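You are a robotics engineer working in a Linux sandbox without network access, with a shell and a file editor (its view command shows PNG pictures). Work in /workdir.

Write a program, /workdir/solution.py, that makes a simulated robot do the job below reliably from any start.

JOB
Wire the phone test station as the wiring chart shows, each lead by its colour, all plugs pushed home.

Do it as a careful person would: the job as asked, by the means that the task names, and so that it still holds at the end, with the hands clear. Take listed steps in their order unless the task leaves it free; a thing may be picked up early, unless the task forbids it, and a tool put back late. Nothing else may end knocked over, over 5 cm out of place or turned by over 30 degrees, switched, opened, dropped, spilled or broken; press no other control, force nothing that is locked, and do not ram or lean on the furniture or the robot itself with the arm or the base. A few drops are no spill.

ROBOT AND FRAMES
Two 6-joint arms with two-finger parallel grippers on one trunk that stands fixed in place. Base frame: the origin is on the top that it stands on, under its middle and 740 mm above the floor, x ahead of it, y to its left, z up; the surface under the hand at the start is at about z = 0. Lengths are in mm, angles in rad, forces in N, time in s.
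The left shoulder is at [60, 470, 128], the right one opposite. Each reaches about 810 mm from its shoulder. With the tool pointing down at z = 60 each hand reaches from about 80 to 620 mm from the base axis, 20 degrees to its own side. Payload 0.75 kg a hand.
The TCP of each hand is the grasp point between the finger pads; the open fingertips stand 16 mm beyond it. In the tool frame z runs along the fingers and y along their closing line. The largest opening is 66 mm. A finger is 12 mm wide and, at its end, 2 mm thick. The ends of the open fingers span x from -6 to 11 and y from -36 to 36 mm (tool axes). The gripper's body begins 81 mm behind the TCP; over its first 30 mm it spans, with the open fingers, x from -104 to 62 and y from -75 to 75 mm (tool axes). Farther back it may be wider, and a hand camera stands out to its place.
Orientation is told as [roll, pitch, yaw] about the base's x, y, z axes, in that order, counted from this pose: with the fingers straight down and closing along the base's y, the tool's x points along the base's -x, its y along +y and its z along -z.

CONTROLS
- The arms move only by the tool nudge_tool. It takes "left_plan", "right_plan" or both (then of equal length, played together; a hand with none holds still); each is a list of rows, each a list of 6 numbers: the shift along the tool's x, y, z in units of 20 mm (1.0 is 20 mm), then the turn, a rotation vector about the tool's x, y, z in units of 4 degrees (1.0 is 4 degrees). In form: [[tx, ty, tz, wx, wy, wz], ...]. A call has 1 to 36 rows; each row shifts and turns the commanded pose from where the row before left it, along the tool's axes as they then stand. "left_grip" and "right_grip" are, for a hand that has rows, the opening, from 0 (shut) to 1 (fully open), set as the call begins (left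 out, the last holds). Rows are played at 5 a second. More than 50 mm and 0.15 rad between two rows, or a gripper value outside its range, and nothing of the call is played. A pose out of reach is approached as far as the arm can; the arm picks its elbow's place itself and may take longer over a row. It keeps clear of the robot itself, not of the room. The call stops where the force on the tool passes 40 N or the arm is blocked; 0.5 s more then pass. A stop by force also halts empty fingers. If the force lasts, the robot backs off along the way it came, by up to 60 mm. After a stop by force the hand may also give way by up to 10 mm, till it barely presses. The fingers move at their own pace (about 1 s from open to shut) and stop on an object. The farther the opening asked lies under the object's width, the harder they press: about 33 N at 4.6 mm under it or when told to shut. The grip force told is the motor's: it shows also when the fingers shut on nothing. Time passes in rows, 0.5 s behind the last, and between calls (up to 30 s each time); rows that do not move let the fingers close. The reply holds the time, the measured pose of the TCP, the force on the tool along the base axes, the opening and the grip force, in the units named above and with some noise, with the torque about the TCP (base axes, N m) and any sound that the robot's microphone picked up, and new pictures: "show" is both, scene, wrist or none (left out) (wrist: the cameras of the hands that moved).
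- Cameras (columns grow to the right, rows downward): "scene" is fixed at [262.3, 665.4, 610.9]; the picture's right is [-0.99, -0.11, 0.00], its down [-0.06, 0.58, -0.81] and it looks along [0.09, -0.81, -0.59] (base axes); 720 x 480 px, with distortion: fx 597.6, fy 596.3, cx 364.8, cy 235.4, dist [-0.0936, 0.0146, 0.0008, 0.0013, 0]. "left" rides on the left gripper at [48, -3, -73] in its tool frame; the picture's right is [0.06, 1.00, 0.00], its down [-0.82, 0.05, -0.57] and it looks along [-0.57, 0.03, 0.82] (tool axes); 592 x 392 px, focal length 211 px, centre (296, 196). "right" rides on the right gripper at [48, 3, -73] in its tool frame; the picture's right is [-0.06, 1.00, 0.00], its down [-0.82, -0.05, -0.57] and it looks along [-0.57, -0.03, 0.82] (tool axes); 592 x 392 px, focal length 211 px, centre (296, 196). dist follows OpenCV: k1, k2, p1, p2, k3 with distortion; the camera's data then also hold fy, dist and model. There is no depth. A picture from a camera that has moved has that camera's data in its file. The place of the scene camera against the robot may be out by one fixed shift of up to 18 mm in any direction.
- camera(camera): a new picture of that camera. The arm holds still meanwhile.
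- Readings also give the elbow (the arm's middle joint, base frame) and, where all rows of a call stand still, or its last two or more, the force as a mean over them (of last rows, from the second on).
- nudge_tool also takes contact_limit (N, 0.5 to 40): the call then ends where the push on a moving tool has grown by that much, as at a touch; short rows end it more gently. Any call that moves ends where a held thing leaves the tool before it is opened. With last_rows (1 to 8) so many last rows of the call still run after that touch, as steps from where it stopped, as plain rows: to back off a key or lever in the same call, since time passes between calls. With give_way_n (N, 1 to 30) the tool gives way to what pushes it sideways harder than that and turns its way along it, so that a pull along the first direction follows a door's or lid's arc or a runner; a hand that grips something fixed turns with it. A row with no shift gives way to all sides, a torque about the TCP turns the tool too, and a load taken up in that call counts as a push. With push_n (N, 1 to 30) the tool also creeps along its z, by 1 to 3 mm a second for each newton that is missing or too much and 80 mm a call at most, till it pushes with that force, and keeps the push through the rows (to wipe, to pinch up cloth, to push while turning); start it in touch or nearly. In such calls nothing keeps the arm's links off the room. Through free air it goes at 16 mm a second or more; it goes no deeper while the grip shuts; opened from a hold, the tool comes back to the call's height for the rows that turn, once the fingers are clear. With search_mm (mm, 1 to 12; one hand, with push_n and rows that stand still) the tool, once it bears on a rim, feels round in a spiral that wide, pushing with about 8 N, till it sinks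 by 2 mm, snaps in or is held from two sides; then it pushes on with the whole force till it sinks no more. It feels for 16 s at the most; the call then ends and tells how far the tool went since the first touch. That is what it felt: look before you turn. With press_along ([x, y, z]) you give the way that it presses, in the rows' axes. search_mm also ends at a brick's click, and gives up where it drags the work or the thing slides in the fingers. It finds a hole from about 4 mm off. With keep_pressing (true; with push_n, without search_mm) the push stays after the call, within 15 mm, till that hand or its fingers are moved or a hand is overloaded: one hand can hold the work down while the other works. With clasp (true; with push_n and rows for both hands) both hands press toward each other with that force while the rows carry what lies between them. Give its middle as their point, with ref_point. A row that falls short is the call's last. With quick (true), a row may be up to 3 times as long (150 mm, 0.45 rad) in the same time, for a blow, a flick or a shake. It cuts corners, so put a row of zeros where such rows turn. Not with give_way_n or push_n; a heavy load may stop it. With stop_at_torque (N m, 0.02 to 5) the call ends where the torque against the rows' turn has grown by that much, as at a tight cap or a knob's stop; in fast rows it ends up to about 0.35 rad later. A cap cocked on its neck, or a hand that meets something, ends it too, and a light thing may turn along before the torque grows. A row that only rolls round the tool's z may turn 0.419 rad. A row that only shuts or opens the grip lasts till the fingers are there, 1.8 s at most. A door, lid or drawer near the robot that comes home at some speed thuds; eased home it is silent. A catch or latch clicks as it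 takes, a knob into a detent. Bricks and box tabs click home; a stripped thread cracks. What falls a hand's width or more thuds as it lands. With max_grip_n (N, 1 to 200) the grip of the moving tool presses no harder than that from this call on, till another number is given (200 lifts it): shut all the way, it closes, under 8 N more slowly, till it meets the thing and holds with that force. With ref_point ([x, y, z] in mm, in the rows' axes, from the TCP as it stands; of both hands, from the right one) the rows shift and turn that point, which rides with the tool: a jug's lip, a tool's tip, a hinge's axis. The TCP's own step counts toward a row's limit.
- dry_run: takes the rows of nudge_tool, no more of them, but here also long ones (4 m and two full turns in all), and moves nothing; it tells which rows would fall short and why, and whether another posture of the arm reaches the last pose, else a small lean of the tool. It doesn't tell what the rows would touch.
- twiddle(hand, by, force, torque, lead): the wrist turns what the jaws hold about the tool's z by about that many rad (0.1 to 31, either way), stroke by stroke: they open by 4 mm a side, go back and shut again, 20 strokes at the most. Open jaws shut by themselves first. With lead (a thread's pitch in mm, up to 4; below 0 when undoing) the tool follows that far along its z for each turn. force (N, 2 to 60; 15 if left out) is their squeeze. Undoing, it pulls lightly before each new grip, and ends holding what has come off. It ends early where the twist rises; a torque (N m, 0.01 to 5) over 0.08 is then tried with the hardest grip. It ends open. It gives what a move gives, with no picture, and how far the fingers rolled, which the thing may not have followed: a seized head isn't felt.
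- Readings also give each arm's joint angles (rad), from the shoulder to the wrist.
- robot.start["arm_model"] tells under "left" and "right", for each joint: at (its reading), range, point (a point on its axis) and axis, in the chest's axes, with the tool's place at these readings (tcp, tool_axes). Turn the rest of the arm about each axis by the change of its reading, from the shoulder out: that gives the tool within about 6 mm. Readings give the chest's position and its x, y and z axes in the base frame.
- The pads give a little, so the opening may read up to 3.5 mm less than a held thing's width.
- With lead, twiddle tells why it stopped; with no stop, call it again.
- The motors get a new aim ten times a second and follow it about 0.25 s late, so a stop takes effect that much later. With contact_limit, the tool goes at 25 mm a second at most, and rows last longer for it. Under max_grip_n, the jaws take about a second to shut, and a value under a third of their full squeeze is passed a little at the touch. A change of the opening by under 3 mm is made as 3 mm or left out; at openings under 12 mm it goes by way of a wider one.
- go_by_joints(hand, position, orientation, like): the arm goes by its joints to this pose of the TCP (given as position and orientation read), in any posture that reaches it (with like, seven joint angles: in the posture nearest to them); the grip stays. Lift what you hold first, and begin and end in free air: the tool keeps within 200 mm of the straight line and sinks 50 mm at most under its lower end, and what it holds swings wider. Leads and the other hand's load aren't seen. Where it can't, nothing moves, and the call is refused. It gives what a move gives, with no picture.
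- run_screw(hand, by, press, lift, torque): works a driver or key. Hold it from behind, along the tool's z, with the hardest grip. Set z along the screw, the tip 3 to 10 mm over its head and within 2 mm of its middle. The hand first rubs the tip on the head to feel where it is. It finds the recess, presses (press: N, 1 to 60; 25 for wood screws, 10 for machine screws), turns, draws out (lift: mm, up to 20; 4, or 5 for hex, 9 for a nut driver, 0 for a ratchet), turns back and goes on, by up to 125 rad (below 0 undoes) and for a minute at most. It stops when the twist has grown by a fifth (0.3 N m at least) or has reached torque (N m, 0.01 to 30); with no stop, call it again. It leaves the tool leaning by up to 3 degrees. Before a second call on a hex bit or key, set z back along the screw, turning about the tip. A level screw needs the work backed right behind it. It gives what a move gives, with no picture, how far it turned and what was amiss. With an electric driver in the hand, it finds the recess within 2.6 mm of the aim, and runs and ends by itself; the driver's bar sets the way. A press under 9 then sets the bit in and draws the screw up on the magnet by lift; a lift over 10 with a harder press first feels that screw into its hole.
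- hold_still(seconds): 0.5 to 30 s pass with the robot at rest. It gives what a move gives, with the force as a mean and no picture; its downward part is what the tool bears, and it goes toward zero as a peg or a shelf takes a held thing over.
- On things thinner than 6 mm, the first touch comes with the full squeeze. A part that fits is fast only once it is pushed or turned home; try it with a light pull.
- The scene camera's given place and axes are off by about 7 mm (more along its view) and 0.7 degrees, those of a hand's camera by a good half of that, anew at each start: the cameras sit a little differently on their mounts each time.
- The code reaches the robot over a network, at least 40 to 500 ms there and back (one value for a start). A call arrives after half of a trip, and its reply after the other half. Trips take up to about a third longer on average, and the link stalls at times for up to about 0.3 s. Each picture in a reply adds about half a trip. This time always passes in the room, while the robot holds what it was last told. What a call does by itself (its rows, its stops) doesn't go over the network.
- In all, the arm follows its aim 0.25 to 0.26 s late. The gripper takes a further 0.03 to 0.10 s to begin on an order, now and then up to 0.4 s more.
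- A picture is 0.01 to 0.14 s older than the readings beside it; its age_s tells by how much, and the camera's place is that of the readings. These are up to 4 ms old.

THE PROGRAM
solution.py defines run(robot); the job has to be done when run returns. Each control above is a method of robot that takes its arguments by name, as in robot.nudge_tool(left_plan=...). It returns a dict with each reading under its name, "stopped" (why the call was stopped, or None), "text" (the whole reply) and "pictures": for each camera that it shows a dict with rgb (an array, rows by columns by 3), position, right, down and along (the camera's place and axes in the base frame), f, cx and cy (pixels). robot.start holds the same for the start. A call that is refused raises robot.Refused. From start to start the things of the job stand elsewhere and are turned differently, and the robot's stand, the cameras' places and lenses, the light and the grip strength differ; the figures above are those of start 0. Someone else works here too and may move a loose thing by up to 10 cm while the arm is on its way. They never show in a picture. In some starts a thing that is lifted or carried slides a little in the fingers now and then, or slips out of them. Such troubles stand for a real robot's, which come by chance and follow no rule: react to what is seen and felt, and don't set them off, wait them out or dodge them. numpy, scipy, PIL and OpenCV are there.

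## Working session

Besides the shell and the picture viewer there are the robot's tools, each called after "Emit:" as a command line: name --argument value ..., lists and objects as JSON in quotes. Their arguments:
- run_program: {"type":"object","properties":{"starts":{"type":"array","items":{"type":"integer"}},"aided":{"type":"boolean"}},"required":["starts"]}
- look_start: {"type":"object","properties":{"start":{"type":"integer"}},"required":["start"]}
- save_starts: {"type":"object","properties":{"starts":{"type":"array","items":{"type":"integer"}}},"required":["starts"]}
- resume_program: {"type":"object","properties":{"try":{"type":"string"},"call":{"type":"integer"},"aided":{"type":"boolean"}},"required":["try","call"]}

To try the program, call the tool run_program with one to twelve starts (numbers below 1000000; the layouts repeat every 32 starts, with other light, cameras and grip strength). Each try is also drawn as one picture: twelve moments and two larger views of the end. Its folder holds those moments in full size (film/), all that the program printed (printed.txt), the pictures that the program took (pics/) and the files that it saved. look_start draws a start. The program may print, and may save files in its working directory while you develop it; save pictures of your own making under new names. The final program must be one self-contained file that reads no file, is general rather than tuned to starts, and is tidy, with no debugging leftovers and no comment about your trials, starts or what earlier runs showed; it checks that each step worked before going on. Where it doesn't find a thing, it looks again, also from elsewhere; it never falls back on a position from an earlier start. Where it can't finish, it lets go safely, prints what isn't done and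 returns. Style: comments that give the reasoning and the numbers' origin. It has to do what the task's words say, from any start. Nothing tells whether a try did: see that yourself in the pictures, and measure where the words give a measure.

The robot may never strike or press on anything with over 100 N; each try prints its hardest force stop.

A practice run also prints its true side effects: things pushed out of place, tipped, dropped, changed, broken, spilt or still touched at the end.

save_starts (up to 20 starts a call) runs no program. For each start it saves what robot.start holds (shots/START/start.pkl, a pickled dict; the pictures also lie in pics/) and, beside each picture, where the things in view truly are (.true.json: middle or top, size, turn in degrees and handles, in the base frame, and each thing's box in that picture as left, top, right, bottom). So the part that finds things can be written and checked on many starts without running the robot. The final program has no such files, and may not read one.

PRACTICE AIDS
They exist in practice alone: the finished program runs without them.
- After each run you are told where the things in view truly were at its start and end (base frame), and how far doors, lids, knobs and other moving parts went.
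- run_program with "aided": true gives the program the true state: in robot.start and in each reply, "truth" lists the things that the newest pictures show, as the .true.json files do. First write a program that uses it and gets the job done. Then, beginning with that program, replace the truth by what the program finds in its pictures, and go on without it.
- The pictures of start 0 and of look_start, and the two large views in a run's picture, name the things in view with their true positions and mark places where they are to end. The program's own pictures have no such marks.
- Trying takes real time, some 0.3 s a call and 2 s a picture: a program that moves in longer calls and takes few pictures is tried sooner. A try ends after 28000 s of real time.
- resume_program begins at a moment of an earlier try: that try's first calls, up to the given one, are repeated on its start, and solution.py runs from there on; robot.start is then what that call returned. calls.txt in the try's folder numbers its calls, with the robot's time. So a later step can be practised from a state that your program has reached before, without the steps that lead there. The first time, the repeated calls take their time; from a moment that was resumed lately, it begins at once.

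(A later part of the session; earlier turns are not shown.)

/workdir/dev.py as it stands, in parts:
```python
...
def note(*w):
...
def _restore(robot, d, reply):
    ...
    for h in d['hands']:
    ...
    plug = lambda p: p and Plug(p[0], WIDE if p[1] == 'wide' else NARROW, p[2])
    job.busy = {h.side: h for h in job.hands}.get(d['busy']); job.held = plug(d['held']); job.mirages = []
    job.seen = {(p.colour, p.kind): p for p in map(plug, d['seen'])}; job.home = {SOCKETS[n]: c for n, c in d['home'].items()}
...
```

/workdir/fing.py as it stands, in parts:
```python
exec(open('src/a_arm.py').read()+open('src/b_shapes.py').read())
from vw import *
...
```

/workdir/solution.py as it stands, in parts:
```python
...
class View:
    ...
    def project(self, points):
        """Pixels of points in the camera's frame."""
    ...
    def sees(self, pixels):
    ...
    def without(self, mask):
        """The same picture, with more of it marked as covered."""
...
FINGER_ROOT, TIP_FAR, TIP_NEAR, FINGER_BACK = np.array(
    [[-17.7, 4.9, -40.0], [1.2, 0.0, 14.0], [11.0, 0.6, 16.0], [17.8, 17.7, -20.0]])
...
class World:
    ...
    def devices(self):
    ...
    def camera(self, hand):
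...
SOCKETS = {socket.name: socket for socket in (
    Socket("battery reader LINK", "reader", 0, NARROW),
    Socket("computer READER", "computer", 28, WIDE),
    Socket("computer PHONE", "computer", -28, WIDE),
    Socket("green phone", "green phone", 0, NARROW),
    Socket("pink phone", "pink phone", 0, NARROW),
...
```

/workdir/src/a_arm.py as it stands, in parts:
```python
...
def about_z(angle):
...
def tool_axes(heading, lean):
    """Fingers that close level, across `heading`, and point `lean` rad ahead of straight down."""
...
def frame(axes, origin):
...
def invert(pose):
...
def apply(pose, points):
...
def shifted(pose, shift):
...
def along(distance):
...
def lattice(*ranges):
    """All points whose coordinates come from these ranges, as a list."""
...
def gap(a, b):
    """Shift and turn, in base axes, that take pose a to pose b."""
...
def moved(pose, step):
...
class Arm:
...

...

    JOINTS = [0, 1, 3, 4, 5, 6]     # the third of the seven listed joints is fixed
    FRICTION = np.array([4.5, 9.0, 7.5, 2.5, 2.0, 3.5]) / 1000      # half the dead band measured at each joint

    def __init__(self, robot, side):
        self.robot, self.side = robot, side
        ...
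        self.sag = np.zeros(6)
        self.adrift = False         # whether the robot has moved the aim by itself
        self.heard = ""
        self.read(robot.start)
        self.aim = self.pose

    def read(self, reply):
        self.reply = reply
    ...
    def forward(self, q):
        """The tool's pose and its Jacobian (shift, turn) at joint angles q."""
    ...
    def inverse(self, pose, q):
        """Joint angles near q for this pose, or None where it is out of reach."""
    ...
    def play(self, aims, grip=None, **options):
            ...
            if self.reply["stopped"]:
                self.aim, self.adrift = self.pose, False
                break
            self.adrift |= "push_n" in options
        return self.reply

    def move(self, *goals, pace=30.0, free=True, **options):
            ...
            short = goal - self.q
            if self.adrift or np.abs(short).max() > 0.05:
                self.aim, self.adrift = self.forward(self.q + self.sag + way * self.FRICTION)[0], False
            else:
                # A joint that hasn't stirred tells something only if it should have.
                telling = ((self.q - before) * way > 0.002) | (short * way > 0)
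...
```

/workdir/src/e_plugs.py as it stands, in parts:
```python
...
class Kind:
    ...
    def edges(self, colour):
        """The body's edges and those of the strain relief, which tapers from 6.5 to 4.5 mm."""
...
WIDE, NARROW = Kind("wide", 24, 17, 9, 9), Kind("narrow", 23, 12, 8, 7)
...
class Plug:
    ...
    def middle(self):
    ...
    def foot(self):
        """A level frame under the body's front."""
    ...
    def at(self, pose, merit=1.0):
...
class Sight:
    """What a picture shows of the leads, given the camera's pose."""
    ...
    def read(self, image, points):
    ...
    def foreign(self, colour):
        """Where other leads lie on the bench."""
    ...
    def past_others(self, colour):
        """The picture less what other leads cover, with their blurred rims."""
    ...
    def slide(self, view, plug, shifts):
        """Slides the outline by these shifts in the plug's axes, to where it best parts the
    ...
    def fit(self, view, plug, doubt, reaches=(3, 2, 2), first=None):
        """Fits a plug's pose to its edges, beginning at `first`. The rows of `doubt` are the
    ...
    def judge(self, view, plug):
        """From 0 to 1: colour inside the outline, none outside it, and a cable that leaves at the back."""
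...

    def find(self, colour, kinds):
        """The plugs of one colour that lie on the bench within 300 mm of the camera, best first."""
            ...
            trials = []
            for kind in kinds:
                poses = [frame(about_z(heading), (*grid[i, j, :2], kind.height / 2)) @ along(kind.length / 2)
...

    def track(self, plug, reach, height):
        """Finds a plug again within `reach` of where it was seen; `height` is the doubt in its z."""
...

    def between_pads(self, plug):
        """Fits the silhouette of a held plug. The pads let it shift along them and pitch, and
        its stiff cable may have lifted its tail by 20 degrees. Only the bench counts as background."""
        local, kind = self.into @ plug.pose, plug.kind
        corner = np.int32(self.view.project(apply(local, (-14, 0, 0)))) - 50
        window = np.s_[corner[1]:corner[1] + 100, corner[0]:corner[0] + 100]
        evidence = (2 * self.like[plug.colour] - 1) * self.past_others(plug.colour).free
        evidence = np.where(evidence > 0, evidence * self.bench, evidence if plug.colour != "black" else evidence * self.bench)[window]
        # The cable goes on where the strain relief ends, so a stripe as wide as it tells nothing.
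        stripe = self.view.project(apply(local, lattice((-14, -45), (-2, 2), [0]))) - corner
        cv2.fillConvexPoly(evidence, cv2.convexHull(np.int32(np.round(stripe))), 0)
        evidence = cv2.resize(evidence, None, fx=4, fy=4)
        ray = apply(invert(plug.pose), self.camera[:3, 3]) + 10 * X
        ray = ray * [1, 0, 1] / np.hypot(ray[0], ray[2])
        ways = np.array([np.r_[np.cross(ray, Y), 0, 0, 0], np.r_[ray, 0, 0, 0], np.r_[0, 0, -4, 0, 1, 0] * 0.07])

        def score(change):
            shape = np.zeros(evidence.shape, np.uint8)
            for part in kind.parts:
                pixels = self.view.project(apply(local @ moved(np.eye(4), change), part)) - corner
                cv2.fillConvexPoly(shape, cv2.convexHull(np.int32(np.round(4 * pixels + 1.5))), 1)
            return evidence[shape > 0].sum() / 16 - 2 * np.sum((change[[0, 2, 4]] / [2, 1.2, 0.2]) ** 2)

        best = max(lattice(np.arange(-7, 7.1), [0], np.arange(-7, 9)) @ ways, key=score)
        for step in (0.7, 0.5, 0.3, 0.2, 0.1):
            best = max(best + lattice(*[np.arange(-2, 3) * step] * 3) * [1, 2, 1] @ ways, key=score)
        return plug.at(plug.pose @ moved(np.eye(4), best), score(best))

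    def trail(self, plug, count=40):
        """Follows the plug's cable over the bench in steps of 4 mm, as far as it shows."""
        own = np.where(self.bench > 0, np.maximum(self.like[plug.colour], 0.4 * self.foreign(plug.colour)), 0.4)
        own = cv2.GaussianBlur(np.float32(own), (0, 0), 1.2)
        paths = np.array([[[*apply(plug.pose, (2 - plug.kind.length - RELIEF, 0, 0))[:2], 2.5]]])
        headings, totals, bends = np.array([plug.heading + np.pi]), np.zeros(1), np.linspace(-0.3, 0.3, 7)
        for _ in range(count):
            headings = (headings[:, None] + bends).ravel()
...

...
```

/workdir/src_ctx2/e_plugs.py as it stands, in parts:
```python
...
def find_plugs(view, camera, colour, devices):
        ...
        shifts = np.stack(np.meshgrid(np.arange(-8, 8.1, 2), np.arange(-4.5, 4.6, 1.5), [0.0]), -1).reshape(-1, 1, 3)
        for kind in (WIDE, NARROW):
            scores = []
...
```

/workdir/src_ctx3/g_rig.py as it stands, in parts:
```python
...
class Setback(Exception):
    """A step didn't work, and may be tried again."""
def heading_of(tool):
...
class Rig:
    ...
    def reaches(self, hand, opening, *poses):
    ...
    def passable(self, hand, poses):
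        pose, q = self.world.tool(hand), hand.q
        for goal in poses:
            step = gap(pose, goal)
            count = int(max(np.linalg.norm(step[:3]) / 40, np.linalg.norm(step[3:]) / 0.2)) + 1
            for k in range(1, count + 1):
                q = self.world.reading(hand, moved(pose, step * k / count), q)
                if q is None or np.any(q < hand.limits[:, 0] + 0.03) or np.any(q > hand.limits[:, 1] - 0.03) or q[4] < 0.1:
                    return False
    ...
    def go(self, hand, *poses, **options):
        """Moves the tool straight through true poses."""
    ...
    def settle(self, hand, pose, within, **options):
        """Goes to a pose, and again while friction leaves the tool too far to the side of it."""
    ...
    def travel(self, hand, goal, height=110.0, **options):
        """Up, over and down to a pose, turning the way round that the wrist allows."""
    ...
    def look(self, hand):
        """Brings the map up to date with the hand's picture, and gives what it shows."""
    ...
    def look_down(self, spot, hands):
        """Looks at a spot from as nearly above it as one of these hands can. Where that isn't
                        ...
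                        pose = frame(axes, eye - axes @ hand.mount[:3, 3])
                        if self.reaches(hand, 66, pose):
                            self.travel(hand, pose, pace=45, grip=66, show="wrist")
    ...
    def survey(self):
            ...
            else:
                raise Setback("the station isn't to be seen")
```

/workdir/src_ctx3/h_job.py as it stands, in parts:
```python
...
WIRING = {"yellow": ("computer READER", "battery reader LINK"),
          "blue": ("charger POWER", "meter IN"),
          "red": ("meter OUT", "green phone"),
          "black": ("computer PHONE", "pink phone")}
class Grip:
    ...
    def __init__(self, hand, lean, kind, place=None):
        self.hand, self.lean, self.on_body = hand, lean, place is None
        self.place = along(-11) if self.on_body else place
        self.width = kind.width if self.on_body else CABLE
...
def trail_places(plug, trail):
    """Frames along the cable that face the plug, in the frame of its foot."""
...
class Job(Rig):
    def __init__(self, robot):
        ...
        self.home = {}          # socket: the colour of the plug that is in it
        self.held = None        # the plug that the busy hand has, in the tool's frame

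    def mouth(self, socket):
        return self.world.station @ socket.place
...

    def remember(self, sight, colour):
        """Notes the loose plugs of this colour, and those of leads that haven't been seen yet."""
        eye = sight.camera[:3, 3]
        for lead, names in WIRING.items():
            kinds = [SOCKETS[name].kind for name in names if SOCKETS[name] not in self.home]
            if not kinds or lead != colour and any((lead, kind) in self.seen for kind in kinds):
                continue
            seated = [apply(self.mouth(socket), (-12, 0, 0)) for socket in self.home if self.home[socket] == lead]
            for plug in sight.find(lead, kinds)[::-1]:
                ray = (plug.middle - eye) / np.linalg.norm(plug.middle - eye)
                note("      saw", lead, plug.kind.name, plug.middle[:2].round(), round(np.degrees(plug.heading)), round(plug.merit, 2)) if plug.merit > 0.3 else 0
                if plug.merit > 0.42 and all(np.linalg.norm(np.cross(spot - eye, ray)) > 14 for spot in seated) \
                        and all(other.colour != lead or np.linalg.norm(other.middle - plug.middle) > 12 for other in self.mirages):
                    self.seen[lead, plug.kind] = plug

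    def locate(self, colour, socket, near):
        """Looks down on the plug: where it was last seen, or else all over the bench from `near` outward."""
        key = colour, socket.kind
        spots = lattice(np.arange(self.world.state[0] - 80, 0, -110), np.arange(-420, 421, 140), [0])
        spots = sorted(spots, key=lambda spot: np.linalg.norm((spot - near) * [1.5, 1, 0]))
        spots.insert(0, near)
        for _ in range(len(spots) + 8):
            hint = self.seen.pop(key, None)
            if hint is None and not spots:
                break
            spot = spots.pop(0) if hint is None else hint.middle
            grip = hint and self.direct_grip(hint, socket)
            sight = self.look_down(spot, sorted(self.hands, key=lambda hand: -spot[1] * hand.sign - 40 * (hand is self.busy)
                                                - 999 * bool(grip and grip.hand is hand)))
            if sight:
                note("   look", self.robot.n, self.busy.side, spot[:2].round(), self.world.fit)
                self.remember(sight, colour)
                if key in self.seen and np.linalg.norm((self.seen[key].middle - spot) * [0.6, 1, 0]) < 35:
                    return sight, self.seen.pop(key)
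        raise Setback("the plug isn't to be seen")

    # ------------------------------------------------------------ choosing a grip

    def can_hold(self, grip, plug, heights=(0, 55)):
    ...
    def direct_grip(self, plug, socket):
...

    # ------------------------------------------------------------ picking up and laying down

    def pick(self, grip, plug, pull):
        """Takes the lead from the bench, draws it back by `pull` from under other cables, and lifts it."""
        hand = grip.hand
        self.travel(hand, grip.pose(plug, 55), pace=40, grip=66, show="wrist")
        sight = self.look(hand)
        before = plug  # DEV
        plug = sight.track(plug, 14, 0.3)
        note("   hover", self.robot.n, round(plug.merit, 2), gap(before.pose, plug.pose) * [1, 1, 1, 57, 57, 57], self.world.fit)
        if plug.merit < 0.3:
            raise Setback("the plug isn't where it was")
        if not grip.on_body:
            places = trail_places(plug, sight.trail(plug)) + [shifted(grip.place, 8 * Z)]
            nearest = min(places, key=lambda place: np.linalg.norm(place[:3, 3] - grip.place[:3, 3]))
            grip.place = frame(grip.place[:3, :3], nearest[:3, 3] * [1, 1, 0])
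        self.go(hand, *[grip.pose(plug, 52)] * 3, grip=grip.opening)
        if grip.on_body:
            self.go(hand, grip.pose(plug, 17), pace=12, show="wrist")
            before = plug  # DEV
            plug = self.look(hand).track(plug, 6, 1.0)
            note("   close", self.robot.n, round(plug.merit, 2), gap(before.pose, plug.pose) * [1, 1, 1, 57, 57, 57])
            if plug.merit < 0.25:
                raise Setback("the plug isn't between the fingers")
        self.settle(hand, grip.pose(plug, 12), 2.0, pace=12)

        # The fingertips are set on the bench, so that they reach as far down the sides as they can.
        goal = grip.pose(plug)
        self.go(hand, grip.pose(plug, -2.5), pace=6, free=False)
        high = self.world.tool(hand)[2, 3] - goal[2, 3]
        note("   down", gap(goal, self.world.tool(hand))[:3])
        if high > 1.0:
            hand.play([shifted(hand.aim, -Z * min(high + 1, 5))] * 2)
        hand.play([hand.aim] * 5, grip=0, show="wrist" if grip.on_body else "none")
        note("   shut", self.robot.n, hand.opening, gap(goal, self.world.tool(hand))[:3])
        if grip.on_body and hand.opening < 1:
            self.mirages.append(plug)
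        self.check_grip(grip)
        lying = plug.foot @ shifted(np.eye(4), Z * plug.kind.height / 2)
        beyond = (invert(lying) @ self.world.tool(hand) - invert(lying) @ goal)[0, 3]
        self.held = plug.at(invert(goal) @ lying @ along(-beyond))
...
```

View /workdir/start0/pics/000_scene.png

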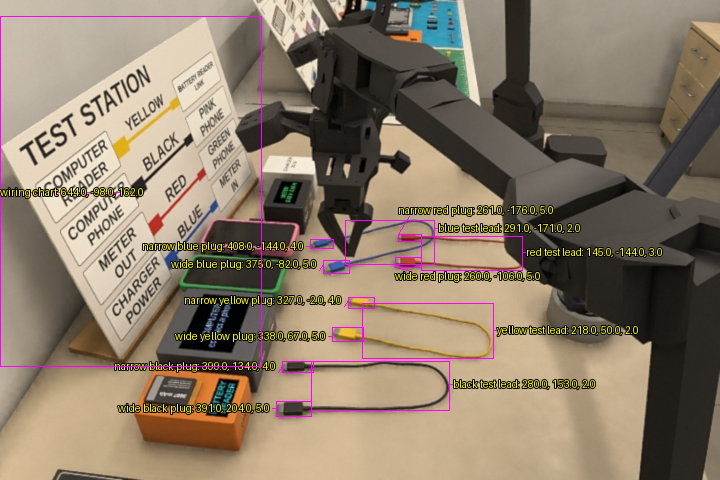

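```bash
cd /workdir && cp -r src src_ctx4 && python3 - <<'EOF'
import re
def sub(path, old, new, count=1):
    s=open(path).read(); assert old in s,(path,old); open(path,'w').write(s.replace(old,new,count))
A='src/a_arm.py'
sub(A,'''measured at each joint
''','''measured at each joint
    STIFFNESS = np.array([75, 250, 200, 50, 100, 25])               # N m per rad, from pushes on a device
''')
sub(A,'''        self.adrift = False         # whether the robot has moved the aim by itself
''','')
sub(A,'''                self.aim, self.adrift = self.pose, False
                break
            self.adrift |= "push_n" in options
''','''                self.aim = self.pose
                break
''')
sub(A,'''            if self.adrift or np.abs(short).max() > 0.05:
                self.aim, self.adrift = self.forward(self.q + self.sag + way * self.FRICTION)[0], False
            else:
''','''            if np.abs(short).max() < 0.05:
''')
s=open(A).read()
s+='''
    def pressing(self, aim, force):
        """`aim`, changed so that the tool pushes with this force (base axes) on what holds it still.
        The joints give so unequally that an aim put straight ahead would push far to one side."""
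        torques = self.forward(self.q)[1][:3].T @ force / 1000
        return self.forward(self.inverse(aim, self.q) + torques / self.STIFFNESS)[0]

    def relax(self):
        """Takes the load off the joints, so that the tool stays where it is when it comes free."""
        step = gap(self.aim, self.forward(self.q + self.sag)[0])
        self.play([moved(self.aim, step * share) for share in (0.25, 0.5, 0.75, 1, 1)])
'''
open(A,'w').write(s)

G='src/g_rig.py'
sub(G,'''        pose, q = self.world.tool(hand), hand.q
        for goal in poses:
''','''        pose, q = self.world.tool(hand), hand.q
        low, high = hand.limits[:, 0] + 0.03, hand.limits[:, 1] - 0.03
        low[4] = 0.1        # near 0 the wrist's first and last joint line up
        low, high = np.minimum(low, q - 0.02), np.maximum(high, q + 0.02)
        for goal in poses:
''')
sub(G,'''np.any(q < hand.limits[:, 0] + 0.03) or np.any(q > hand.limits[:, 1] - 0.03) or q[4] < 0.1:''','''np.any(q < low) or np.any(q > high):''')
sub(G,'''                        if self.reaches(hand, 66, pose):''','''                        if eye[0] < self.world.state[0] - 15 and self.reaches(hand, 66, pose):''')

E='src/e_plugs.py'
s=open(E).read()
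a=s.index('    def between_pads'); b=s.index('    def trail')
s=s[:a]+'''    def between_pads(self, plug):
        """Fits a held plug, first by its silhouette and then by its edges. The pads let it shift
        along them and pitch, and its stiff cable may have lifted its tail by 20 degrees."""
        local, kind = self.into @ plug.pose, plug.kind
        corner = np.int32(self.view.project(apply(local, (-14, 0, 0)))) - 50
        window = np.s_[corner[1]:corner[1] + 100, corner[0]:corner[0] + 100]
        # Black shows only against the bench.
        view = self.past_others(plug.colour).without(1 - self.bench if plug.colour == "black" else 0 * self.bench)
        evidence = ((2 * self.like[plug.colour] - 1) * view.free)[window]
        # The cable goes on where the strain relief ends, so a stripe as wide as it tells nothing.
        stripe = self.view.project(apply(local, lattice((-14, -45), (-2, 2), [0]))) - corner
        cv2.fillConvexPoly(evidence, cv2.convexHull(np.int32(np.round(stripe))), 0)
        evidence = cv2.resize(evidence, None, fx=4, fy=4)
        # The picture tells only the shift across the line of sight. It is shared out between
        # x and z by how unsure each is, about 2 and 1 mm.
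        across = np.cross(apply(invert(plug.pose), self.camera[:3, 3]) + 10 * X, Y)
        across /= np.linalg.norm(across)
        shift = across * [4, 0, 1]
        ways = np.array([np.r_[shift / (shift @ across), 0, 0, 0], np.r_[0, 0, -4, 0, 1, 0] * 0.07])

        def score(change):
            shape = np.zeros(evidence.shape, np.uint8)
            for part in kind.parts:
                pixels = self.view.project(apply(local @ moved(np.eye(4), change), part)) - corner
                cv2.fillConvexPoly(shape, cv2.convexHull(np.int32(np.round(4 * pixels + 1.5))), 1)
            return evidence[shape > 0].sum() / 16 - 2 * np.sum((change[[0, 2, 4]] / [2, 1.2, 0.2]) ** 2)

        best = max(lattice(np.arange(-7, 7.1), np.arange(-7, 9)) @ ways, key=score)
        for step in (0.4, 0.15):
            best = max(best + lattice(*[np.arange(-2, 3) * step] * 2) @ ways, key=score)
        self.rough = plug.at(plug.pose @ moved(np.eye(4), best), score(best))  # DEV
        doubt = np.vstack([ways, np.diag([0.05, 0.4, 0.05, 0.01, 0.001, 0.015])])
        return self.fit(view, plug.at(plug.pose @ moved(np.eye(4), best)), doubt, (2, 2))

'''+s[b:]
open(E,'w').write(s)

H='src/h_job.py'
s=open(H).read()
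s=s.replace("along(-11) if self.on_body","along(-10) if self.on_body")
a=s.index('    def remember'); b=s.index('    # ------------------------------------------------------------ choosing a grip')
s=s[:a]+'''    def remember(self, sight, colour):
        """Notes the loose plugs of this colour, and those of leads that haven't been seen yet."""
        eye = sight.camera[:3, 3]
        for lead in WIRING:
            seated = [apply(self.mouth(socket), (-12, 0, 0)) for socket in self.home if self.home[socket] == lead]
            if lead != colour and (seated or (lead, WIDE) in self.seen or (lead, NARROW) in self.seen):
                continue
            for plug in sight.find(lead)[::-1]:
                ray = (plug.middle - eye) / np.linalg.norm(plug.middle - eye)
                note("      saw", lead, plug.kind.name, plug.middle[:2].round(), round(np.degrees(plug.heading)), round(plug.merit, 2)) if plug.merit > 0.3 else 0
                if plug.merit > 0.42 and all(np.linalg.norm(np.cross(spot - eye, ray)) > 14 for spot in seated) \\
                        and all(other.colour != lead or np.linalg.norm(other.middle - plug.middle) > 12 for other in self.mirages):
                    self.seen[lead, plug.kind] = plug

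    def nearer_first(self, spot, favourite=None):
        return sorted(self.hands, key=lambda hand: (hand is not favourite, -spot[1] * hand.sign - 40 * (hand is self.busy)))

    def locate(self, colour, socket, near):
        """Looks down on the plug: where it was last seen, or else all over the bench from `near` outward."""
        key = colour, socket.kind
        spots = lattice(np.arange(self.world.state[0] - 80, 100, -120), np.arange(-300, 301, 150), [0])
        spots = sorted(spots + np.r_[self.chance.uniform(-30, 30, 2), 0], key=lambda spot: np.linalg.norm((spot - near) * [1.5, 1, 0]))
        spots.insert(0, near)
        for _ in range(len(spots) + 6):
            hint = self.seen.pop(key, None)
            if hint is None and not spots:
                break
            spot = spots.pop(0) if hint is None else hint.middle
            grip = hint and self.direct_grip(hint, socket)
            sight = self.look_down(spot, self.nearer_first(spot, grip and grip.hand))
            if sight:
                note("   look", self.robot.n, self.busy.side, spot[:2].round(), self.world.fit)
                self.remember(sight, colour)
                if key in self.seen and np.linalg.norm((self.seen[key].middle - spot) * [0.6, 1, 0]) < 35:
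                    return sight, self.seen.pop(key)
        return None, None

'''+s[b:]
a=s.index('    # ------------------------------------------------------------ picking up')
s=s[:a]+'''    # ------------------------------------------------------------ picking up and laying down

    def take(self, grip, plug):
        """Shuts the fingers on a lead that lies on the bench or hangs in a socket."""
        hand = grip.hand
        self.travel(hand, grip.pose(plug, 55), pace=40, grip=66, show="wrist")
        sight = self.look(hand)
        before = plug  # DEV
        plug = sight.track(plug, 14, 0.3)
        note("   hover", self.robot.n, round(plug.merit, 2), gap(before.pose, plug.pose) * [1, 1, 1, 57, 57, 57], self.world.fit)
        if plug.merit < 0.3:
            raise Setback("the plug isn't where it was")
        if not grip.on_body:
            places = trail_places(plug, sight.trail(plug)) + [shifted(grip.place, 8 * Z)]
            nearest = min(places, key=lambda place: np.linalg.norm(place[:3, 3] - grip.place[:3, 3]))
            grip.place = frame(grip.place[:3, :3], nearest[:3, 3] * [1, 1, 0])

        # The fingers go down shut and open low, which pushes aside the cables that hang nearby.
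        self.go(hand, *[grip.pose(plug, 52)] * 4, grip=2)
        self.go(hand, grip.pose(plug, 17 if grip.on_body else 10), pace=12)
        hand.play([hand.aim] * 3, grip=grip.opening, show="wrist" if grip.on_body else "none")
        if grip.on_body:
            before = plug  # DEV
            plug = self.look(hand).track(plug, 6, 1.0)
            note("   close", self.robot.n, round(plug.merit, 2), gap(before.pose, plug.pose) * [1, 1, 1, 57, 57, 57])
            if plug.merit < 0.25:
                raise Setback("the plug isn't between the fingers")
        self.settle(hand, grip.pose(plug, 12 if grip.on_body else 7), 2.0, pace=12)

        # The fingertips are set on the bench, so that they reach as far down the sides as they can.
        goal, lying = grip.pose(plug), plug.foot[2, 3] < 20
        self.go(hand, grip.pose(plug, -2.5 if lying else -0.5), pace=6, free=False)
        high = self.world.tool(hand)[2, 3] - goal[2, 3]
        note("   down", gap(goal, self.world.tool(hand))[:3])
        if high > 1.0:
            hand.play([shifted(hand.aim, -Z * min(high + 1, 5))] * 2)
        hand.play([hand.aim] * 5, grip=0)
        note("   shut", self.robot.n, hand.opening, gap(goal, self.world.tool(hand))[:3])
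        if grip.on_body and hand.opening < 1:
            self.mirages.append(plug)
        self.check_grip(grip)
        level = plug.foot @ shifted(np.eye(4), Z * plug.kind.height / 2)
        beyond = (invert(level) @ self.world.tool(hand) - invert(level) @ goal)[0, 3]
        self.held = plug.at(invert(goal) @ level @ along(-beyond))

    def lift(self, grip, pull):
        """Draws what is held back by `pull`, from under other cables, and lifts it."""
        hand = grip.hand
        here = self.world.tool(hand)
        back = -about_z(heading_of(here))[:, 0]
        while pull > 8 and not self.reaches(hand, 0, shifted(here, pull * back + 10 * Z)):
            pull *= 0.8
        self.go(hand, shifted(here, 4 * Z), shifted(here, pull * back + 12 * Z), shifted(here, pull * back + 55 * Z),
                pace=15, show="wrist" if grip.on_body else "none")
        self.check_grip(grip)
        if grip.on_body:
            self.check_free(grip)

    def pull_for(self, sight, clutter, grip, plug):
        """How far to draw a lead back before lifting it: till the nose is out from under other
        cables, but not so far that the fingers drag a plugged lead along and pull it out."""
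        kind, spot = plug.kind, plug.foot @ grip.place
        if grip.on_body and self.crossed(sight, clutter, plug.foot, -8, kind.nose, kind.width / 2) < 5:
            return 6
        wanted = np.linalg.norm(grip.place[:2, 3]) + kind.nose + 6
        for pull in np.arange(24, wanted, 6):
            if self.crossed(sight, clutter, spot, 6 - pull, 12 - pull, grip.width / 2 + 6) > 6:
                return pull
        return wanted

    def check_grip(self, grip):
        """The opening tells a plug from its cable, and from a plug with another cable beside it.
        The pads give by up to 3.5 mm."""
        if not max(grip.width - 3.8, 0.8) < grip.hand.opening < grip.width + 0.6:
            raise Setback(f"the fingers are {grip.hand.opening} mm apart on a thing {grip.width} mm wide")

    def check_free(self, grip):
        """A cable that has come up between the fingers lies on the plug's top."""
        sight, kind = Sight(self.view(grip.hand), self.world.camera(grip.hand), {}), self.held.kind
        top = lattice(np.arange(2 - kind.length, -1), np.arange(1.5, kind.width - 1) - kind.width / 2, [kind.height / 2])
        top = apply(self.world.tool(grip.hand) @ self.held.pose, top)
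        top = top[sight.view.sees(sight.pixels(top))]
        share = np.mean(sight.read(np.float32(sight.foreign(self.held.colour)), top)) if len(top) else 0.0
        note("   free", self.robot.n, len(top), round(share, 2))
        if share > 0.2:
            raise Setback("another cable lies on the plug")

    def let_go(self, hand):
        self.held = None
        hand.play([hand.aim] * 3, grip=min(hand.opening + 12, 66))
        here = self.world.tool(hand)
        self.go(hand, shifted(here, 45 * Z - 10 * here[:3, 2]), pace=15)

    def lay_down(self, hand, spot):
        goal = spot.pose @ invert(self.held.pose)
        self.travel(hand, shifted(goal, 15 * Z), 85)
        self.go(hand, shifted(goal, Z), pace=7, free=False)
        self.let_go(hand)
        self.seen[spot.colour, spot.kind] = spot

    def recover(self):
        """Lays down what is held, a little way from the station, and lifts the open hand."""
        hand = self.busy
        try:
            if self.held and hand.opening > 0.8:
                here = self.world.tool(hand)
                plug = self.held.at(here @ self.held.pose)
                lowest = min(plug.foot[2, 3], apply(here, TIP_NEAR)[2])
                here = shifted(here, -X * np.clip(plug.pose[0, 3] + 55 - self.world.state[0], 0, 55))
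                self.go(hand, here, shifted(here, Z * (1 - lowest)), pace=12, free=False)
        except Setback:
            pass
        self.held = None
        try:
            if self.world.tool(hand)[2, 3] < 75 or hand.opening < 20:
                self.let_go(hand)
        except Setback:
            hand.play([shifted(hand.aim, 40 * Z)] * 2)

    # ------------------------------------------------------------ plugging in

    def before(self, mouth, distance):
        """The tool's pose with the held plug's nose this far before a mouth."""
        return mouth @ along(-self.held.kind.nose - distance) @ invert(self.held.pose)

    def tip(self, mouth):
        """Where the held plug's nose is, in a mouth's frame."""
        return apply(invert(mouth) @ self.world.tool(self.busy) @ self.held.pose, (self.held.kind.nose, 0, 0))

    def size_up(self, grip, socket):
        """Sees how the plug sits in the fingers, with the pale bench behind it, and then finds the socket."""
        hand, mouth = grip.hand, self.mouth(socket)[:3, 3]
        poses = [frame(tool_axes(0, lean), (mouth[0] - back, mouth[1], 60))
                 for lean, back in ((0.1, 100), (0.25, 115), (0.1, 80), (0.4, 120), (0.4, 80))]
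        pose = next((pose for pose in poses if self.reaches(hand, 0, pose)), self.before(self.mouth(socket), 50))
        self.travel(hand, pose, 60 if abs(self.world.tool(hand)[1, 3] - mouth[1]) < 30 else 90, show="wrist")
        self.check_grip(grip)
        tool = self.world.tool(hand)
        sight = Sight(hand.view(1), self.world.camera(hand), self.world.devices())
        plug = sight.between_pads(self.held.at(tool @ self.held.pose))
        note("   held", self.robot.n, round(plug.merit, 2), gap(np.eye(4), invert(tool @ self.held.pose) @ plug.pose) * [1, 1, 1, 57, 57, 57], "rough", round(sight.rough.merit), gap(np.eye(4), invert(tool @ self.held.pose) @ sight.rough.pose)[[0, 2, 4]] * [1, 1, 57])
        self.held = plug.at(invert(tool) @ plug.pose)
        if not self.reaches(hand, grip.width, self.before(self.mouth(socket), -socket.kind.nose)):
            raise Setback("the plug sits too askew in the fingers")

        for distance in (40, 18):
            self.go(hand, self.before(self.mouth(socket), distance), pace=12, show="wrist")
            sight = self.look(hand)
            found = socket.find(sight.view, sight.camera, self.mouth(socket))
            note("   socket", self.robot.n, round(socket.score, 2), self.world.fit, None if found is None else gap(self.mouth(socket), found)[:3])
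            if found is not None:
                socket.place = invert(self.world.station) @ found

    def line_up(self, grip, mouth):
        """Brings the nose before the mouth. The last stretch is always gone forward, as friction
        makes any small move in which a joint turns back go wrong by a millimetre or two."""
        for _ in range(5):
            self.go(grip.hand, self.before(mouth, 12), self.before(mouth, 3), pace=4)
            note("      nose", self.tip(mouth))
            if np.hypot(*self.tip(mouth)[1:]) < 0.8:
                break
        self.check_grip(grip)
        return np.hypot(*self.tip(mouth)[1:]) < 2

    def press(self, hand, mouth):
        """Pushes the plug in, ever harder while the mouth holds its nose from the sides. Tells
        whether it has snapped home; if not, the hand draws back."""
        inward, nose, hand.heard = mouth[:3, 0], self.held.kind.nose, ""
        first = self.tip(mouth)
        touch = shifted(hand.aim, inward * max(0, -0.5 - first[0]))
        hand.play([touch] * 2 + [hand.pressing(touch, inward * force) for force in (1, 2, 3, 4, 5, 6, 6)])
        loaded = self.tip(mouth)
        note("      load", self.robot.n, loaded, hand.reply[hand.side + "_contact_force"], hand.reply["stopped"])
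        # Pushed round in a circle, a nose that has missed the mouth slides away on the front.
        hand.play([hand.pressing(touch, mouth[:3, :3] @ (6, 3.5 * np.cos(angle), 3.5 * np.sin(angle)))
                   for angle in np.linspace(0, 2 * np.pi, 13)] + [hand.pressing(touch, 6 * inward)] * 2)
        note("      wiggle", self.tip(mouth), hand.reply[hand.side + "_contact_force"], hand.reply["stopped"])
        for force in (9, 13, 17, 21, 25, 29):
            tip = self.tip(mouth)
            if "snap" in hand.heard or hand.reply["stopped"] or tip[0] > nose + 2.5 \\
                    or np.hypot(*tip[1:]) > 3 or np.hypot(*(tip - loaded)[1:]) > 1.7:
                break
            base = shifted(touch, inward * max(0, tip[0] - max(first[0], -0.5)))
            hand.play([hand.pressing(base, inward * (force - less)) for less in (2.5, 1.2, 0, 0)])
            note("      push", force, self.tip(mouth), hand.reply[hand.side + "_contact_force"], hand.heard, hand.reply["stopped"])
        hand.relax()
        note("   press", self.robot.n, hand.heard, self.tip(mouth), hand.reply[hand.side + "_contact_force"])
        if "snap" in hand.heard:
            return True
        for _ in range(2):
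            self.go(hand, shifted(self.world.tool(hand), -inward * (14 + max(0, self.tip(mouth)[0]))), pace=6, free=False)
            if self.tip(mouth)[0] < -6:
                return False
        # The socket holds the plug against a pull. How deep it sits is looked at later.
        hand.relax()
        return True

    def insert(self, grip, socket):
        """The mouth takes the nose within a millimetre, so it is tried at spots about that far apart."""
        for asides in (((0, 0), (0, 0), (0, 1.1), (0, -1.1)), ((0, 0), (1, 0), (-1, 0)), ((0, 0), (0, 2), (0, -2))):
            self.size_up(grip, socket)
            for aside in asides:
                mouth = self.mouth(socket) @ shifted(np.eye(4), (0, *aside))
                note("   peck", aside)
                if self.line_up(grip, mouth) and self.press(grip.hand, mouth):
                    self.home[socket] = self.held.colour
                    return self.let_go(grip.hand)
        raise Setback("the plug doesn't go in")

    def connect(self, colour, socket):
        """Finds the plug, frees it or passes it to the other hand if need be, and pushes it home."""
        near, shun = self.mouth(socket)[:3, 3] - 110 * X, []
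        for _ in range(8):
            grip = None
            try:
                sight, plug = self.locate(colour, socket, near)
                if plug is None:
                    return
                near, trail = plug.middle, sight.trail(plug)
                clutter = sight.clutter(plug, trail)
                grip = self.direct_grip(plug, socket)
                note(self.robot.n, colour, socket.name, plug.middle[:2].round(), round(np.degrees(plug.heading)), "merit", round(plug.merit, 2), "crossed", round(self.crossed(sight, clutter, plug.foot, -plug.kind.length - 3, plug.kind.nose, plug.kind.width / 2 + 7)), grip and (grip.hand.side, grip.lean))
                spot = None
                if not grip or any(np.linalg.norm((plug.foot @ grip.place)[:2, 3] - old) < 14 for old in shun):
                    grip = self.shifting_grip(sight, clutter, plug, trail, socket, shun)
                    spot = self.free_spot(sight, grip, plug, socket)
                    note("   spot", spot.middle[:2].round(), round(np.degrees(spot.heading)))
                pull = self.pull_for(sight, clutter, grip, plug)
                note("   pull", round(pull))
                self.take(grip, plug)
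                self.lift(grip, pull)
                if spot is None:
                    return self.insert(grip, socket)
                self.lay_down(grip.hand, spot)
            except Setback as setback:
                note("SETBACK", self.robot.n, setback)
                if grip and self.world.tool(self.busy)[2, 3] < 30 and self.held is None:
                    shun.append((plug.foot @ grip.place)[:2, 3])
                if self.held:
                    near = (self.world.tool(self.busy) @ self.held.pose)[:3, 3]
                self.recover()

    def inspect(self, socket):
        """Looks whether a plug is still home, as work on other leads may have tugged at it.
        One that stands out is pushed again. Tells whether all was well."""
        seated = Plug(self.home.pop(socket), socket.kind, self.mouth(socket))
        for shift in ((0, 0, 0), (-25, 25, 0), (-25, -25, 0)):
            sight = self.look_down(seated.middle + shift, self.nearer_first(seated.middle))
            plug = sight.in_socket(seated.at(self.mouth(socket)))
            out = -apply(invert(self.mouth(socket)), plug.pose[:3, 3])[0]
            note("inspect", self.robot.n, socket.name, round(plug.merit, 2), round(out, 1), self.world.fit)
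            if plug.merit > 0.4 and out < 2:
                self.home[socket] = plug.colour
                return True
        grip = plug.merit > 0.4 and self.direct_grip(plug, socket)
        if grip:
            self.take(grip, plug)
            if self.press(grip.hand, self.mouth(socket)):
                self.home[socket] = plug.colour
                self.let_go(grip.hand)
            else:
                self.insert(grip, socket)
        return False

    def attempt(self, step, *arguments):
        """Runs a step; after a setback the hand is made safe."""
        try:
            return step(*arguments)
        except (Setback, self.robot.Refused) as setback:
            note("SETBACK", self.robot.n, setback)
            self.recover()
            return False

    def run(self):
        if any(self.attempt(self.survey) for _ in range(2)):
            # The short leads go first, as their loops keep to the ends of the row. Of the long ones,
            # the first is the one that has to change hands, while the bench's middle is still bare.
            # Of a lead's ends, the one with the shorter way goes first, and so drags the other least.
            order = ["yellow", "blue"] + ["black", "red"][::1 if self.world.state[1] < -15 else -1]
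            ends = [(colour, SOCKETS[name]) for colour in order for name in WIRING[colour][::-1 if colour == "blue" else 1]]
            for _ in range(4):
                for colour, socket in ends:
                    if socket not in self.home:
                        self.attempt(self.connect, colour, socket)
                if all([socket in self.home and self.attempt(self.inspect, socket) for socket in SOCKETS.values()]):
                    break
        self.attempt(self.call, None)
        for colour, names in WIRING.items():
            for name in names:
                if SOCKETS[name] not in self.home:
                    print(f"Not done: the {colour} lead isn't plugged into {name}.")
        print("home", len(self.home), "calls", self.robot.n)  # DEV
'''
s=s.replace('''        self.held = None        # the plug that the busy hand has, in the tool's frame
''','''        self.held = None        # the plug that the busy hand has, in the tool's frame
        self.chance = np.random.default_rng(0)      # so that a second search looks from other places
''')
open(H,'w').write(s)
sub(E,'''    def find(self, colour, kinds):''','''    def find(self, colour):''')
sub(E,'''            for kind in kinds:''','''            for kind in (WIDE, NARROW):''')
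sub(E,'''    def between_pads''','''    def in_socket(self, plug):
        """Finds a plug that is home at this pose, or stands out from there by up to its nose's length."""
        view = self.past_others(plug.colour)
        slid = self.slide(view, plug, lattice(np.arange(-plug.kind.nose - 1, 1.1, 0.5), (-1, 0, 1), [0]))
        return self.judge(view, self.fit(view, slid, np.diag([2, 1, 0.2, 0.02, 0.02, 0.03])))

    def between_pads''')
sub(G,'''                raise Setback("the station isn't to be seen")
''','''                raise Setback("the station isn't to be seen")
        return True
''')
sub('dev.py',"job.mirages = []","job.mirages = []; job.chance = np.random.default_rng(0)")
EOF
sh build.sh && python3 -c "import ast;ast.parse(open('solution.py').read())"
```

```text
(no output)
```

Emit:
run_program --starts '[0,1,2,3,4,5]' --aided true

```text
start 0: the program ran to its end; ended at 869 s after 376 calls; force stops 0; side effects: none; picture: runs/020_start0/film.png
truly, at the start (base frame, mm): yellow test lead middle [218.0, 50.0, 2.0]; wide yellow plug middle [338.0, 67.0, 5.0], turned -99.0 degrees; narrow yellow plug middle [327.0, -2.0, 4.0], turned -99.0 degrees; black test lead middle [280.0, 153.0, 2.0]; wide black plug middle [391.0, 204.0, 5.0], turned -82.0 degrees; narrow black plug middle [399.0, 134.0, 4.0], turned -82.0 degrees; red test lead middle [145.0, -144.0, 3.0]; wide red plug middle [260.0, -106.0, 5.0], turned -88.0 degrees; narrow red plug middle [261.0, -176.0, 5.0], turned -88.0 degrees; blue test lead middle [291.0, -171.0, 2.0]; wide blue plug middle [375.0, -82.0, 5.0], turned -60.0 degrees; narrow blue plug middle [408.0, -144.0, 4.0], turned -60.0 degrees; wiring chart middle [644.0, -98.0, 162.0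], turned -98.0 degrees
truly, at the end (base frame, mm): yellow test lead middle [373.0, 125.0, 28.0]; wide yellow plug middle [430.0, 148.0, 40.0], turned -89.0 degrees; narrow yellow plug middle [429.0, 234.0, 40.0], turned -88.0 degrees; black test lead middle [386.0, -31.0, 21.0]; wide black plug middle [447.0, -125.0, 5.0], turned -157.0 degrees; narrow black plug middle [429.0, -100.0, 40.0], turned -91.0 degrees; red test lead middle [363.0, -119.0, 24.0]; wide red plug middle [430.0, -191.0, 40.0], turned -92.0 degrees; narrow red plug middle [429.0, 0.0, 39.0], turned -89.0 degrees; blue test lead middle [368.0, -205.0, 38.0]; wide blue plug middle [430.0, -314.0, 40.0], turned -92.0 degrees; narrow blue plug middle [429.0, -238.0, 40.0], turned -92.0 degrees
Not done: the black lead isn't plugged into computer PHONE.
home 7 calls 376

start 1: the program ran to its end; ended at 647 s after 273 calls; force stops 1, the hardest at 49 N; side effects: none; picture: runs/020_start1/film.png
truly, at the start (base frame, mm): yellow test lead middle [123.0, 101.0, 2.0]; wide yellow plug middle [241.0, 129.0, 5.0], turned -93.0 degrees; narrow yellow plug middle [236.0, 60.0, 4.0], turned -93.0 degrees; black test lead middle [149.0, 303.0, 2.0]; wide black plug middle [270.0, 299.0, 5.0], turned -108.0 degrees; narrow black plug middle [247.0, 233.0, 4.0], turned -108.0 degrees; red test lead middle [130.0, -253.0, 2.0]; wide red plug middle [225.0, -178.0, 5.0], turned -69.0 degrees; narrow red plug middle [249.0, -244.0, 4.0], turned -69.0 degrees; blue test lead middle [178.0, -152.0, 2.0]; wide blue plug middle [268.0, -75.0, 5.0], turned -61.0 degrees; narrow blue plug middle [301.0, -138.0, 4.0], turned -61.0 degrees; wiring chart middle [542.0, 12.0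, 162.0], turned -95.0 degrees; yellow cloth middle [281.0, 623.0, 25.0], its own corners [[323.0, 511.0, 3.0], [307.0, 619.0, 11.0], [169.0, 698.0, 3.0], [367.0, 687.0, 3.0]], 27% lying open
truly, at the end (base frame, mm): yellow test lead middle [263.0, 177.0, 30.0]; wide yellow plug middle [330.0, 198.0, 40.0], turned -89.0 degrees; narrow yellow plug middle [329.0, 284.0, 40.0], turned -88.0 degrees; black test lead middle [253.0, 63.0, 24.0]; wide black plug middle [330.0, 142.0, 39.0], turned 91.0 degrees; narrow black plug middle [329.0, -50.0, 39.0], turned 90.0 degrees; red test lead middle [245.0, -49.0, 21.0]; wide red plug middle [330.0, -140.0, 40.0], turned -91.0 degrees; narrow red plug middle [329.0, 50.0, 40.0], turned -89.0 degrees; blue test lead middle [226.0, -221.0, 19.0]; wide blue plug middle [330.0, -264.0, 39.0], turned -92.0 degrees; narrow blue plug middle [329.0, -189.0, 40.0], turned -88.0 degrees
home 8 calls 273

start 2: the program ran to its end; ended at 1023 s after 514 calls; force stops 1, the hardest at 50 N; side effects: none; picture: runs/020_start2/film.png
truly, at the start (base frame, mm): yellow test lead middle [181.0, 147.0, 2.0]; wide yellow plug middle [302.0, 162.0, 5.0], turned -100.0 degrees; narrow yellow plug middle [288.0, 93.0, 4.0], turned -100.0 degrees; black test lead middle [168.0, 281.0, 2.0]; wide black plug middle [288.0, 299.0, 5.0], turned -98.0 degrees; narrow black plug middle [277.0, 230.0, 4.0], turned -98.0 degrees; red test lead middle [129.0, -288.0, 2.0]; wide red plug middle [203.0, -192.0, 5.0], turned -55.0 degrees; narrow red plug middle [243.0, -250.0, 4.0], turned -55.0 degrees; blue test lead middle [185.0, -17.0, 2.0]; wide blue plug middle [297.0, 31.0, 5.0], turned -84.0 degrees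; narrow blue plug middle [303.0, -39.0, 4.0], turned -84.0 degrees; wiring chart middle [540.0, -53.0, 162.0], turned -96.0 degrees; yellow cloth middle [282.0, 623.0, 25.0], its own corners [[323.0, 511.0, 3.0], [307.0, 619.0, 11.0], [169.0, 698.0, 3.0], [367.0, 687.0, 3.0]], 27% lying open
truly, at the end (base frame, mm): yellow test lead middle [267.0, 165.0, 38.0]; wide yellow plug middle [330.0, 198.0, 40.0], turned -89.0 degrees; narrow yellow plug middle [328.0, 282.0, 40.0], turned -79.0 degrees; black test lead middle [253.0, 62.0, 36.0]; wide black plug middle [330.0, 142.0, 39.0], turned -90.0 degrees; narrow black plug middle [329.0, -50.0, 40.0], turned 90.0 degrees; red test lead middle [244.0, -48.0, 25.0]; wide red plug middle [330.0, -141.0, 40.0], turned -91.0 degrees; narrow red plug middle [329.0, 50.0, 39.0], turned -89.0 degrees; blue test lead middle [229.0, -212.0, 20.0]; wide blue plug middle [330.0, -265.0, 41.0], turned -90.0 degrees; narrow blue plug middle [329.0, -190.0, 40.0], turned -88.0 degrees; yellow cloth middle [282.0, 623.0, 25.0], its own corners [[323.0, 511.0, 3.0], [307.0, 619.0, 11.0], [169.0, 698.0, 3.0], [367.0, 687.0, 3.0]], 27% lying open
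Not done: the yellow lead isn't plugged into battery reader LINK.
home 7 calls 514

start 3: the program ran to its end; ended at 773 s after 364 calls; force stops 0; side effects: none; picture: runs/020_start3/film.png
truly, at the start (base frame, mm): yellow test lead middle [97.0, 99.0, 2.0]; wide yellow plug middle [202.0, 161.0, 5.0], turned -76.0 degrees; narrow yellow plug middle [217.0, 92.0, 4.0], turned -76.0 degrees; black test lead middle [159.0, 314.0, 2.0]; wide black plug middle [279.0, 335.0, 5.0], turned -97.0 degrees; narrow black plug middle [269.0, 265.0, 4.0], turned -97.0 degrees; red test lead middle [107.0, -234.0, 2.0]; wide red plug middle [216.0, -181.0, 5.0], turned -81.0 degrees; narrow red plug middle [226.0, -250.0, 4.0], turned -81.0 degrees; blue test lead middle [151.0, -72.0, 2.0]; wide blue plug middle [271.0, -52.0, 5.0], turned -97.0 degrees; narrow blue plug middle [261.0, -121.0, 4.0], turned -97.0 degrees; wiring chart middle [533.0, 94.0, 162.0], turned -91.0 degrees
truly, at the end (base frame, mm): yellow test lead middle [225.0, 241.0, 21.0]; wide yellow plug middle [330.0, 199.0, 40.0], turned -92.0 degrees; narrow yellow plug middle [329.0, 285.0, 40.0], turned -89.0 degrees; black test lead middle [245.0, 33.0, 25.0]; wide black plug middle [330.0, 142.0, 40.0], turned -90.0 degrees; narrow black plug middle [327.0, -47.0, 40.0], turned -100.0 degrees; red test lead middle [265.0, -23.0, 33.0]; wide red plug middle [330.0, -141.0, 40.0], turned -91.0 degrees; narrow red plug middle [329.0, 50.0, 40.0], turned -89.0 degrees; blue test lead middle [225.0, -226.0, 21.0]; wide blue plug middle [330.0, -265.0, 39.0], turned -90.0 degrees; narrow blue plug middle [329.0, -189.0, 40.0], turned -90.0 degrees; yellow cloth middle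 [282.0, 623.0, 25.0], its own corners [[323.0, 511.0, 3.0], [307.0, 619.0, 11.0], [169.0, 698.0, 3.0], [367.0, 687.0, 3.0]], 27% lying open; wiring chart middle [533.0, 94.0, 162.0], turned -91.0 degrees
Not done: the black lead isn't plugged into pink phone.
home 7 calls 364

start 4: the program ran to its end; ended at 808 s after 405 calls; force stops 2, the hardest at 52 N; side effects: none; picture: runs/020_start4/film.png
truly, at the start (base frame, mm): yellow test lead middle [147.0, 99.0, 2.0]; wide yellow plug middle [266.0, 124.0, 5.0], turned -95.0 degrees; narrow yellow plug middle [258.0, 55.0, 4.0], turned -95.0 degrees; black test lead middle [173.0, 273.0, 2.0]; wide black plug middle [287.0, 316.0, 5.0], turned -86.0 degrees; narrow black plug middle [290.0, 246.0, 4.0], turned -86.0 degrees; red test lead middle [168.0, -203.0, 2.0]; wide red plug middle [285.0, -171.0, 5.0], turned -92.0 degrees; narrow red plug middle [282.0, -241.0, 4.0], turned -92.0 degrees; blue test lead middle [78.0, 83.0, 3.0]; wide blue plug middle [199.0, 82.0, 5.0], turned -108.0 degrees; narrow blue plug middle [177.0, 14.0, 4.0], turned -105.0 degrees; wiring chart middle [575.0, 80.0, 162.0], turned -92.0 degrees
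truly, at the end (base frame, mm): yellow test lead middle [228.0, 225.0, 21.0]; narrow yellow plug middle [329.0, 284.0, 40.0], turned -88.0 degrees; black test lead middle [216.0, 202.0, 12.0]; wide black plug middle [319.0, 140.0, 7.0], turned -112.0 degrees; red test lead middle [251.0, -61.0, 22.0]; wide red plug middle [330.0, -141.0, 40.0], turned -91.0 degrees; narrow red plug middle [329.0, 50.0, 40.0], turned -90.0 degrees; blue test lead middle [260.0, -169.0, 25.0]; wide blue plug middle [330.0, -265.0, 39.0], turned -91.0 degrees; narrow blue plug middle [328.0, -190.0, 39.0], turned -86.0 degrees
Not done: the yellow lead isn't plugged into computer READER.
Not done: the yellow lead isn't plugged into battery reader LINK.
Not done: the blue lead isn't plugged into charger POWER.
Not done: the blue lead isn't plugged into meter IN.
Not done: the red lead isn't plugged into meter OUT.
Not done: the red lead isn't plugged into green phone.
Not done: the black lead isn't plugged into computer PHONE.
Not done: the black lead isn't plugged into pink phone.
home 0 calls 405

start 5: the program ran to its end; ended at 1116 s after 419 calls; force stops 0; side effects: none; picture: runs/020_start5/film.png
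truly, at the start (base frame, mm): yellow test lead middle [204.0, 137.0, 4.0]; wide yellow plug middle [323.0, 136.0, 5.0], turned -110.0 degrees; narrow yellow plug middle [305.0, 67.0, 4.0], turned -108.0 degrees; black test lead middle [286.0, 201.0, 2.0]; wide black plug middle [369.0, 292.0, 5.0], turned -59.0 degrees; narrow black plug middle [401.0, 230.0, 4.0], turned -59.0 degrees; red test lead middle [156.0, -154.0, 2.0]; wide red plug middle [272.0, -118.0, 5.0], turned -90.0 degrees; narrow red plug middle [271.0, -188.0, 4.0], turned -90.0 degrees; blue test lead middle [170.0, 3.0, 2.0]; wide blue plug middle [291.0, 3.0, 5.0], turned -107.0 degrees; narrow blue plug middle [270.0, -64.0, 4.0], turned -107.0 degrees; wiring chart middle [646.0, -65.0, 162.0], turned -94.0 degrees
truly, at the end (base frame, mm): yellow test lead middle [326.0, 226.0, 19.0]; wide yellow plug middle [429.0, 199.0, 39.0], turned -94.0 degrees; narrow yellow plug middle [428.0, 284.0, 39.0], turned -86.0 degrees; black test lead middle [282.0, 69.0, 11.0]; wide black plug middle [429.0, 141.0, 40.0], turned -85.0 degrees; narrow black plug middle [286.0, 90.0, 7.0], turned -53.0 degrees; red test lead middle [342.0, -42.0, 32.0]; wide red plug middle [430.0, -140.0, 40.0], turned -92.0 degrees; narrow red plug middle [429.0, 50.0, 39.0], turned -90.0 degrees; blue test lead middle [327.0, -229.0, 18.0]; wide blue plug middle [430.0, -265.0, 39.0], turned -91.0 degrees; narrow blue plug middle [428.0, -190.0, 39.0], turned -85.0 degrees; yellow cloth middle [381.0, 623.0, 25.0], its own corners [[423.0, 511.0, 3.0], [407.0, 619.0, 11.0], [269.0, 698.0, 3.0], [467.0, 687.0, 3.0]], 27% lying open
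Not done: the yellow lead isn't plugged into battery reader LINK.
Not done: the black lead isn't plugged into pink phone.
home 6 calls 419
```

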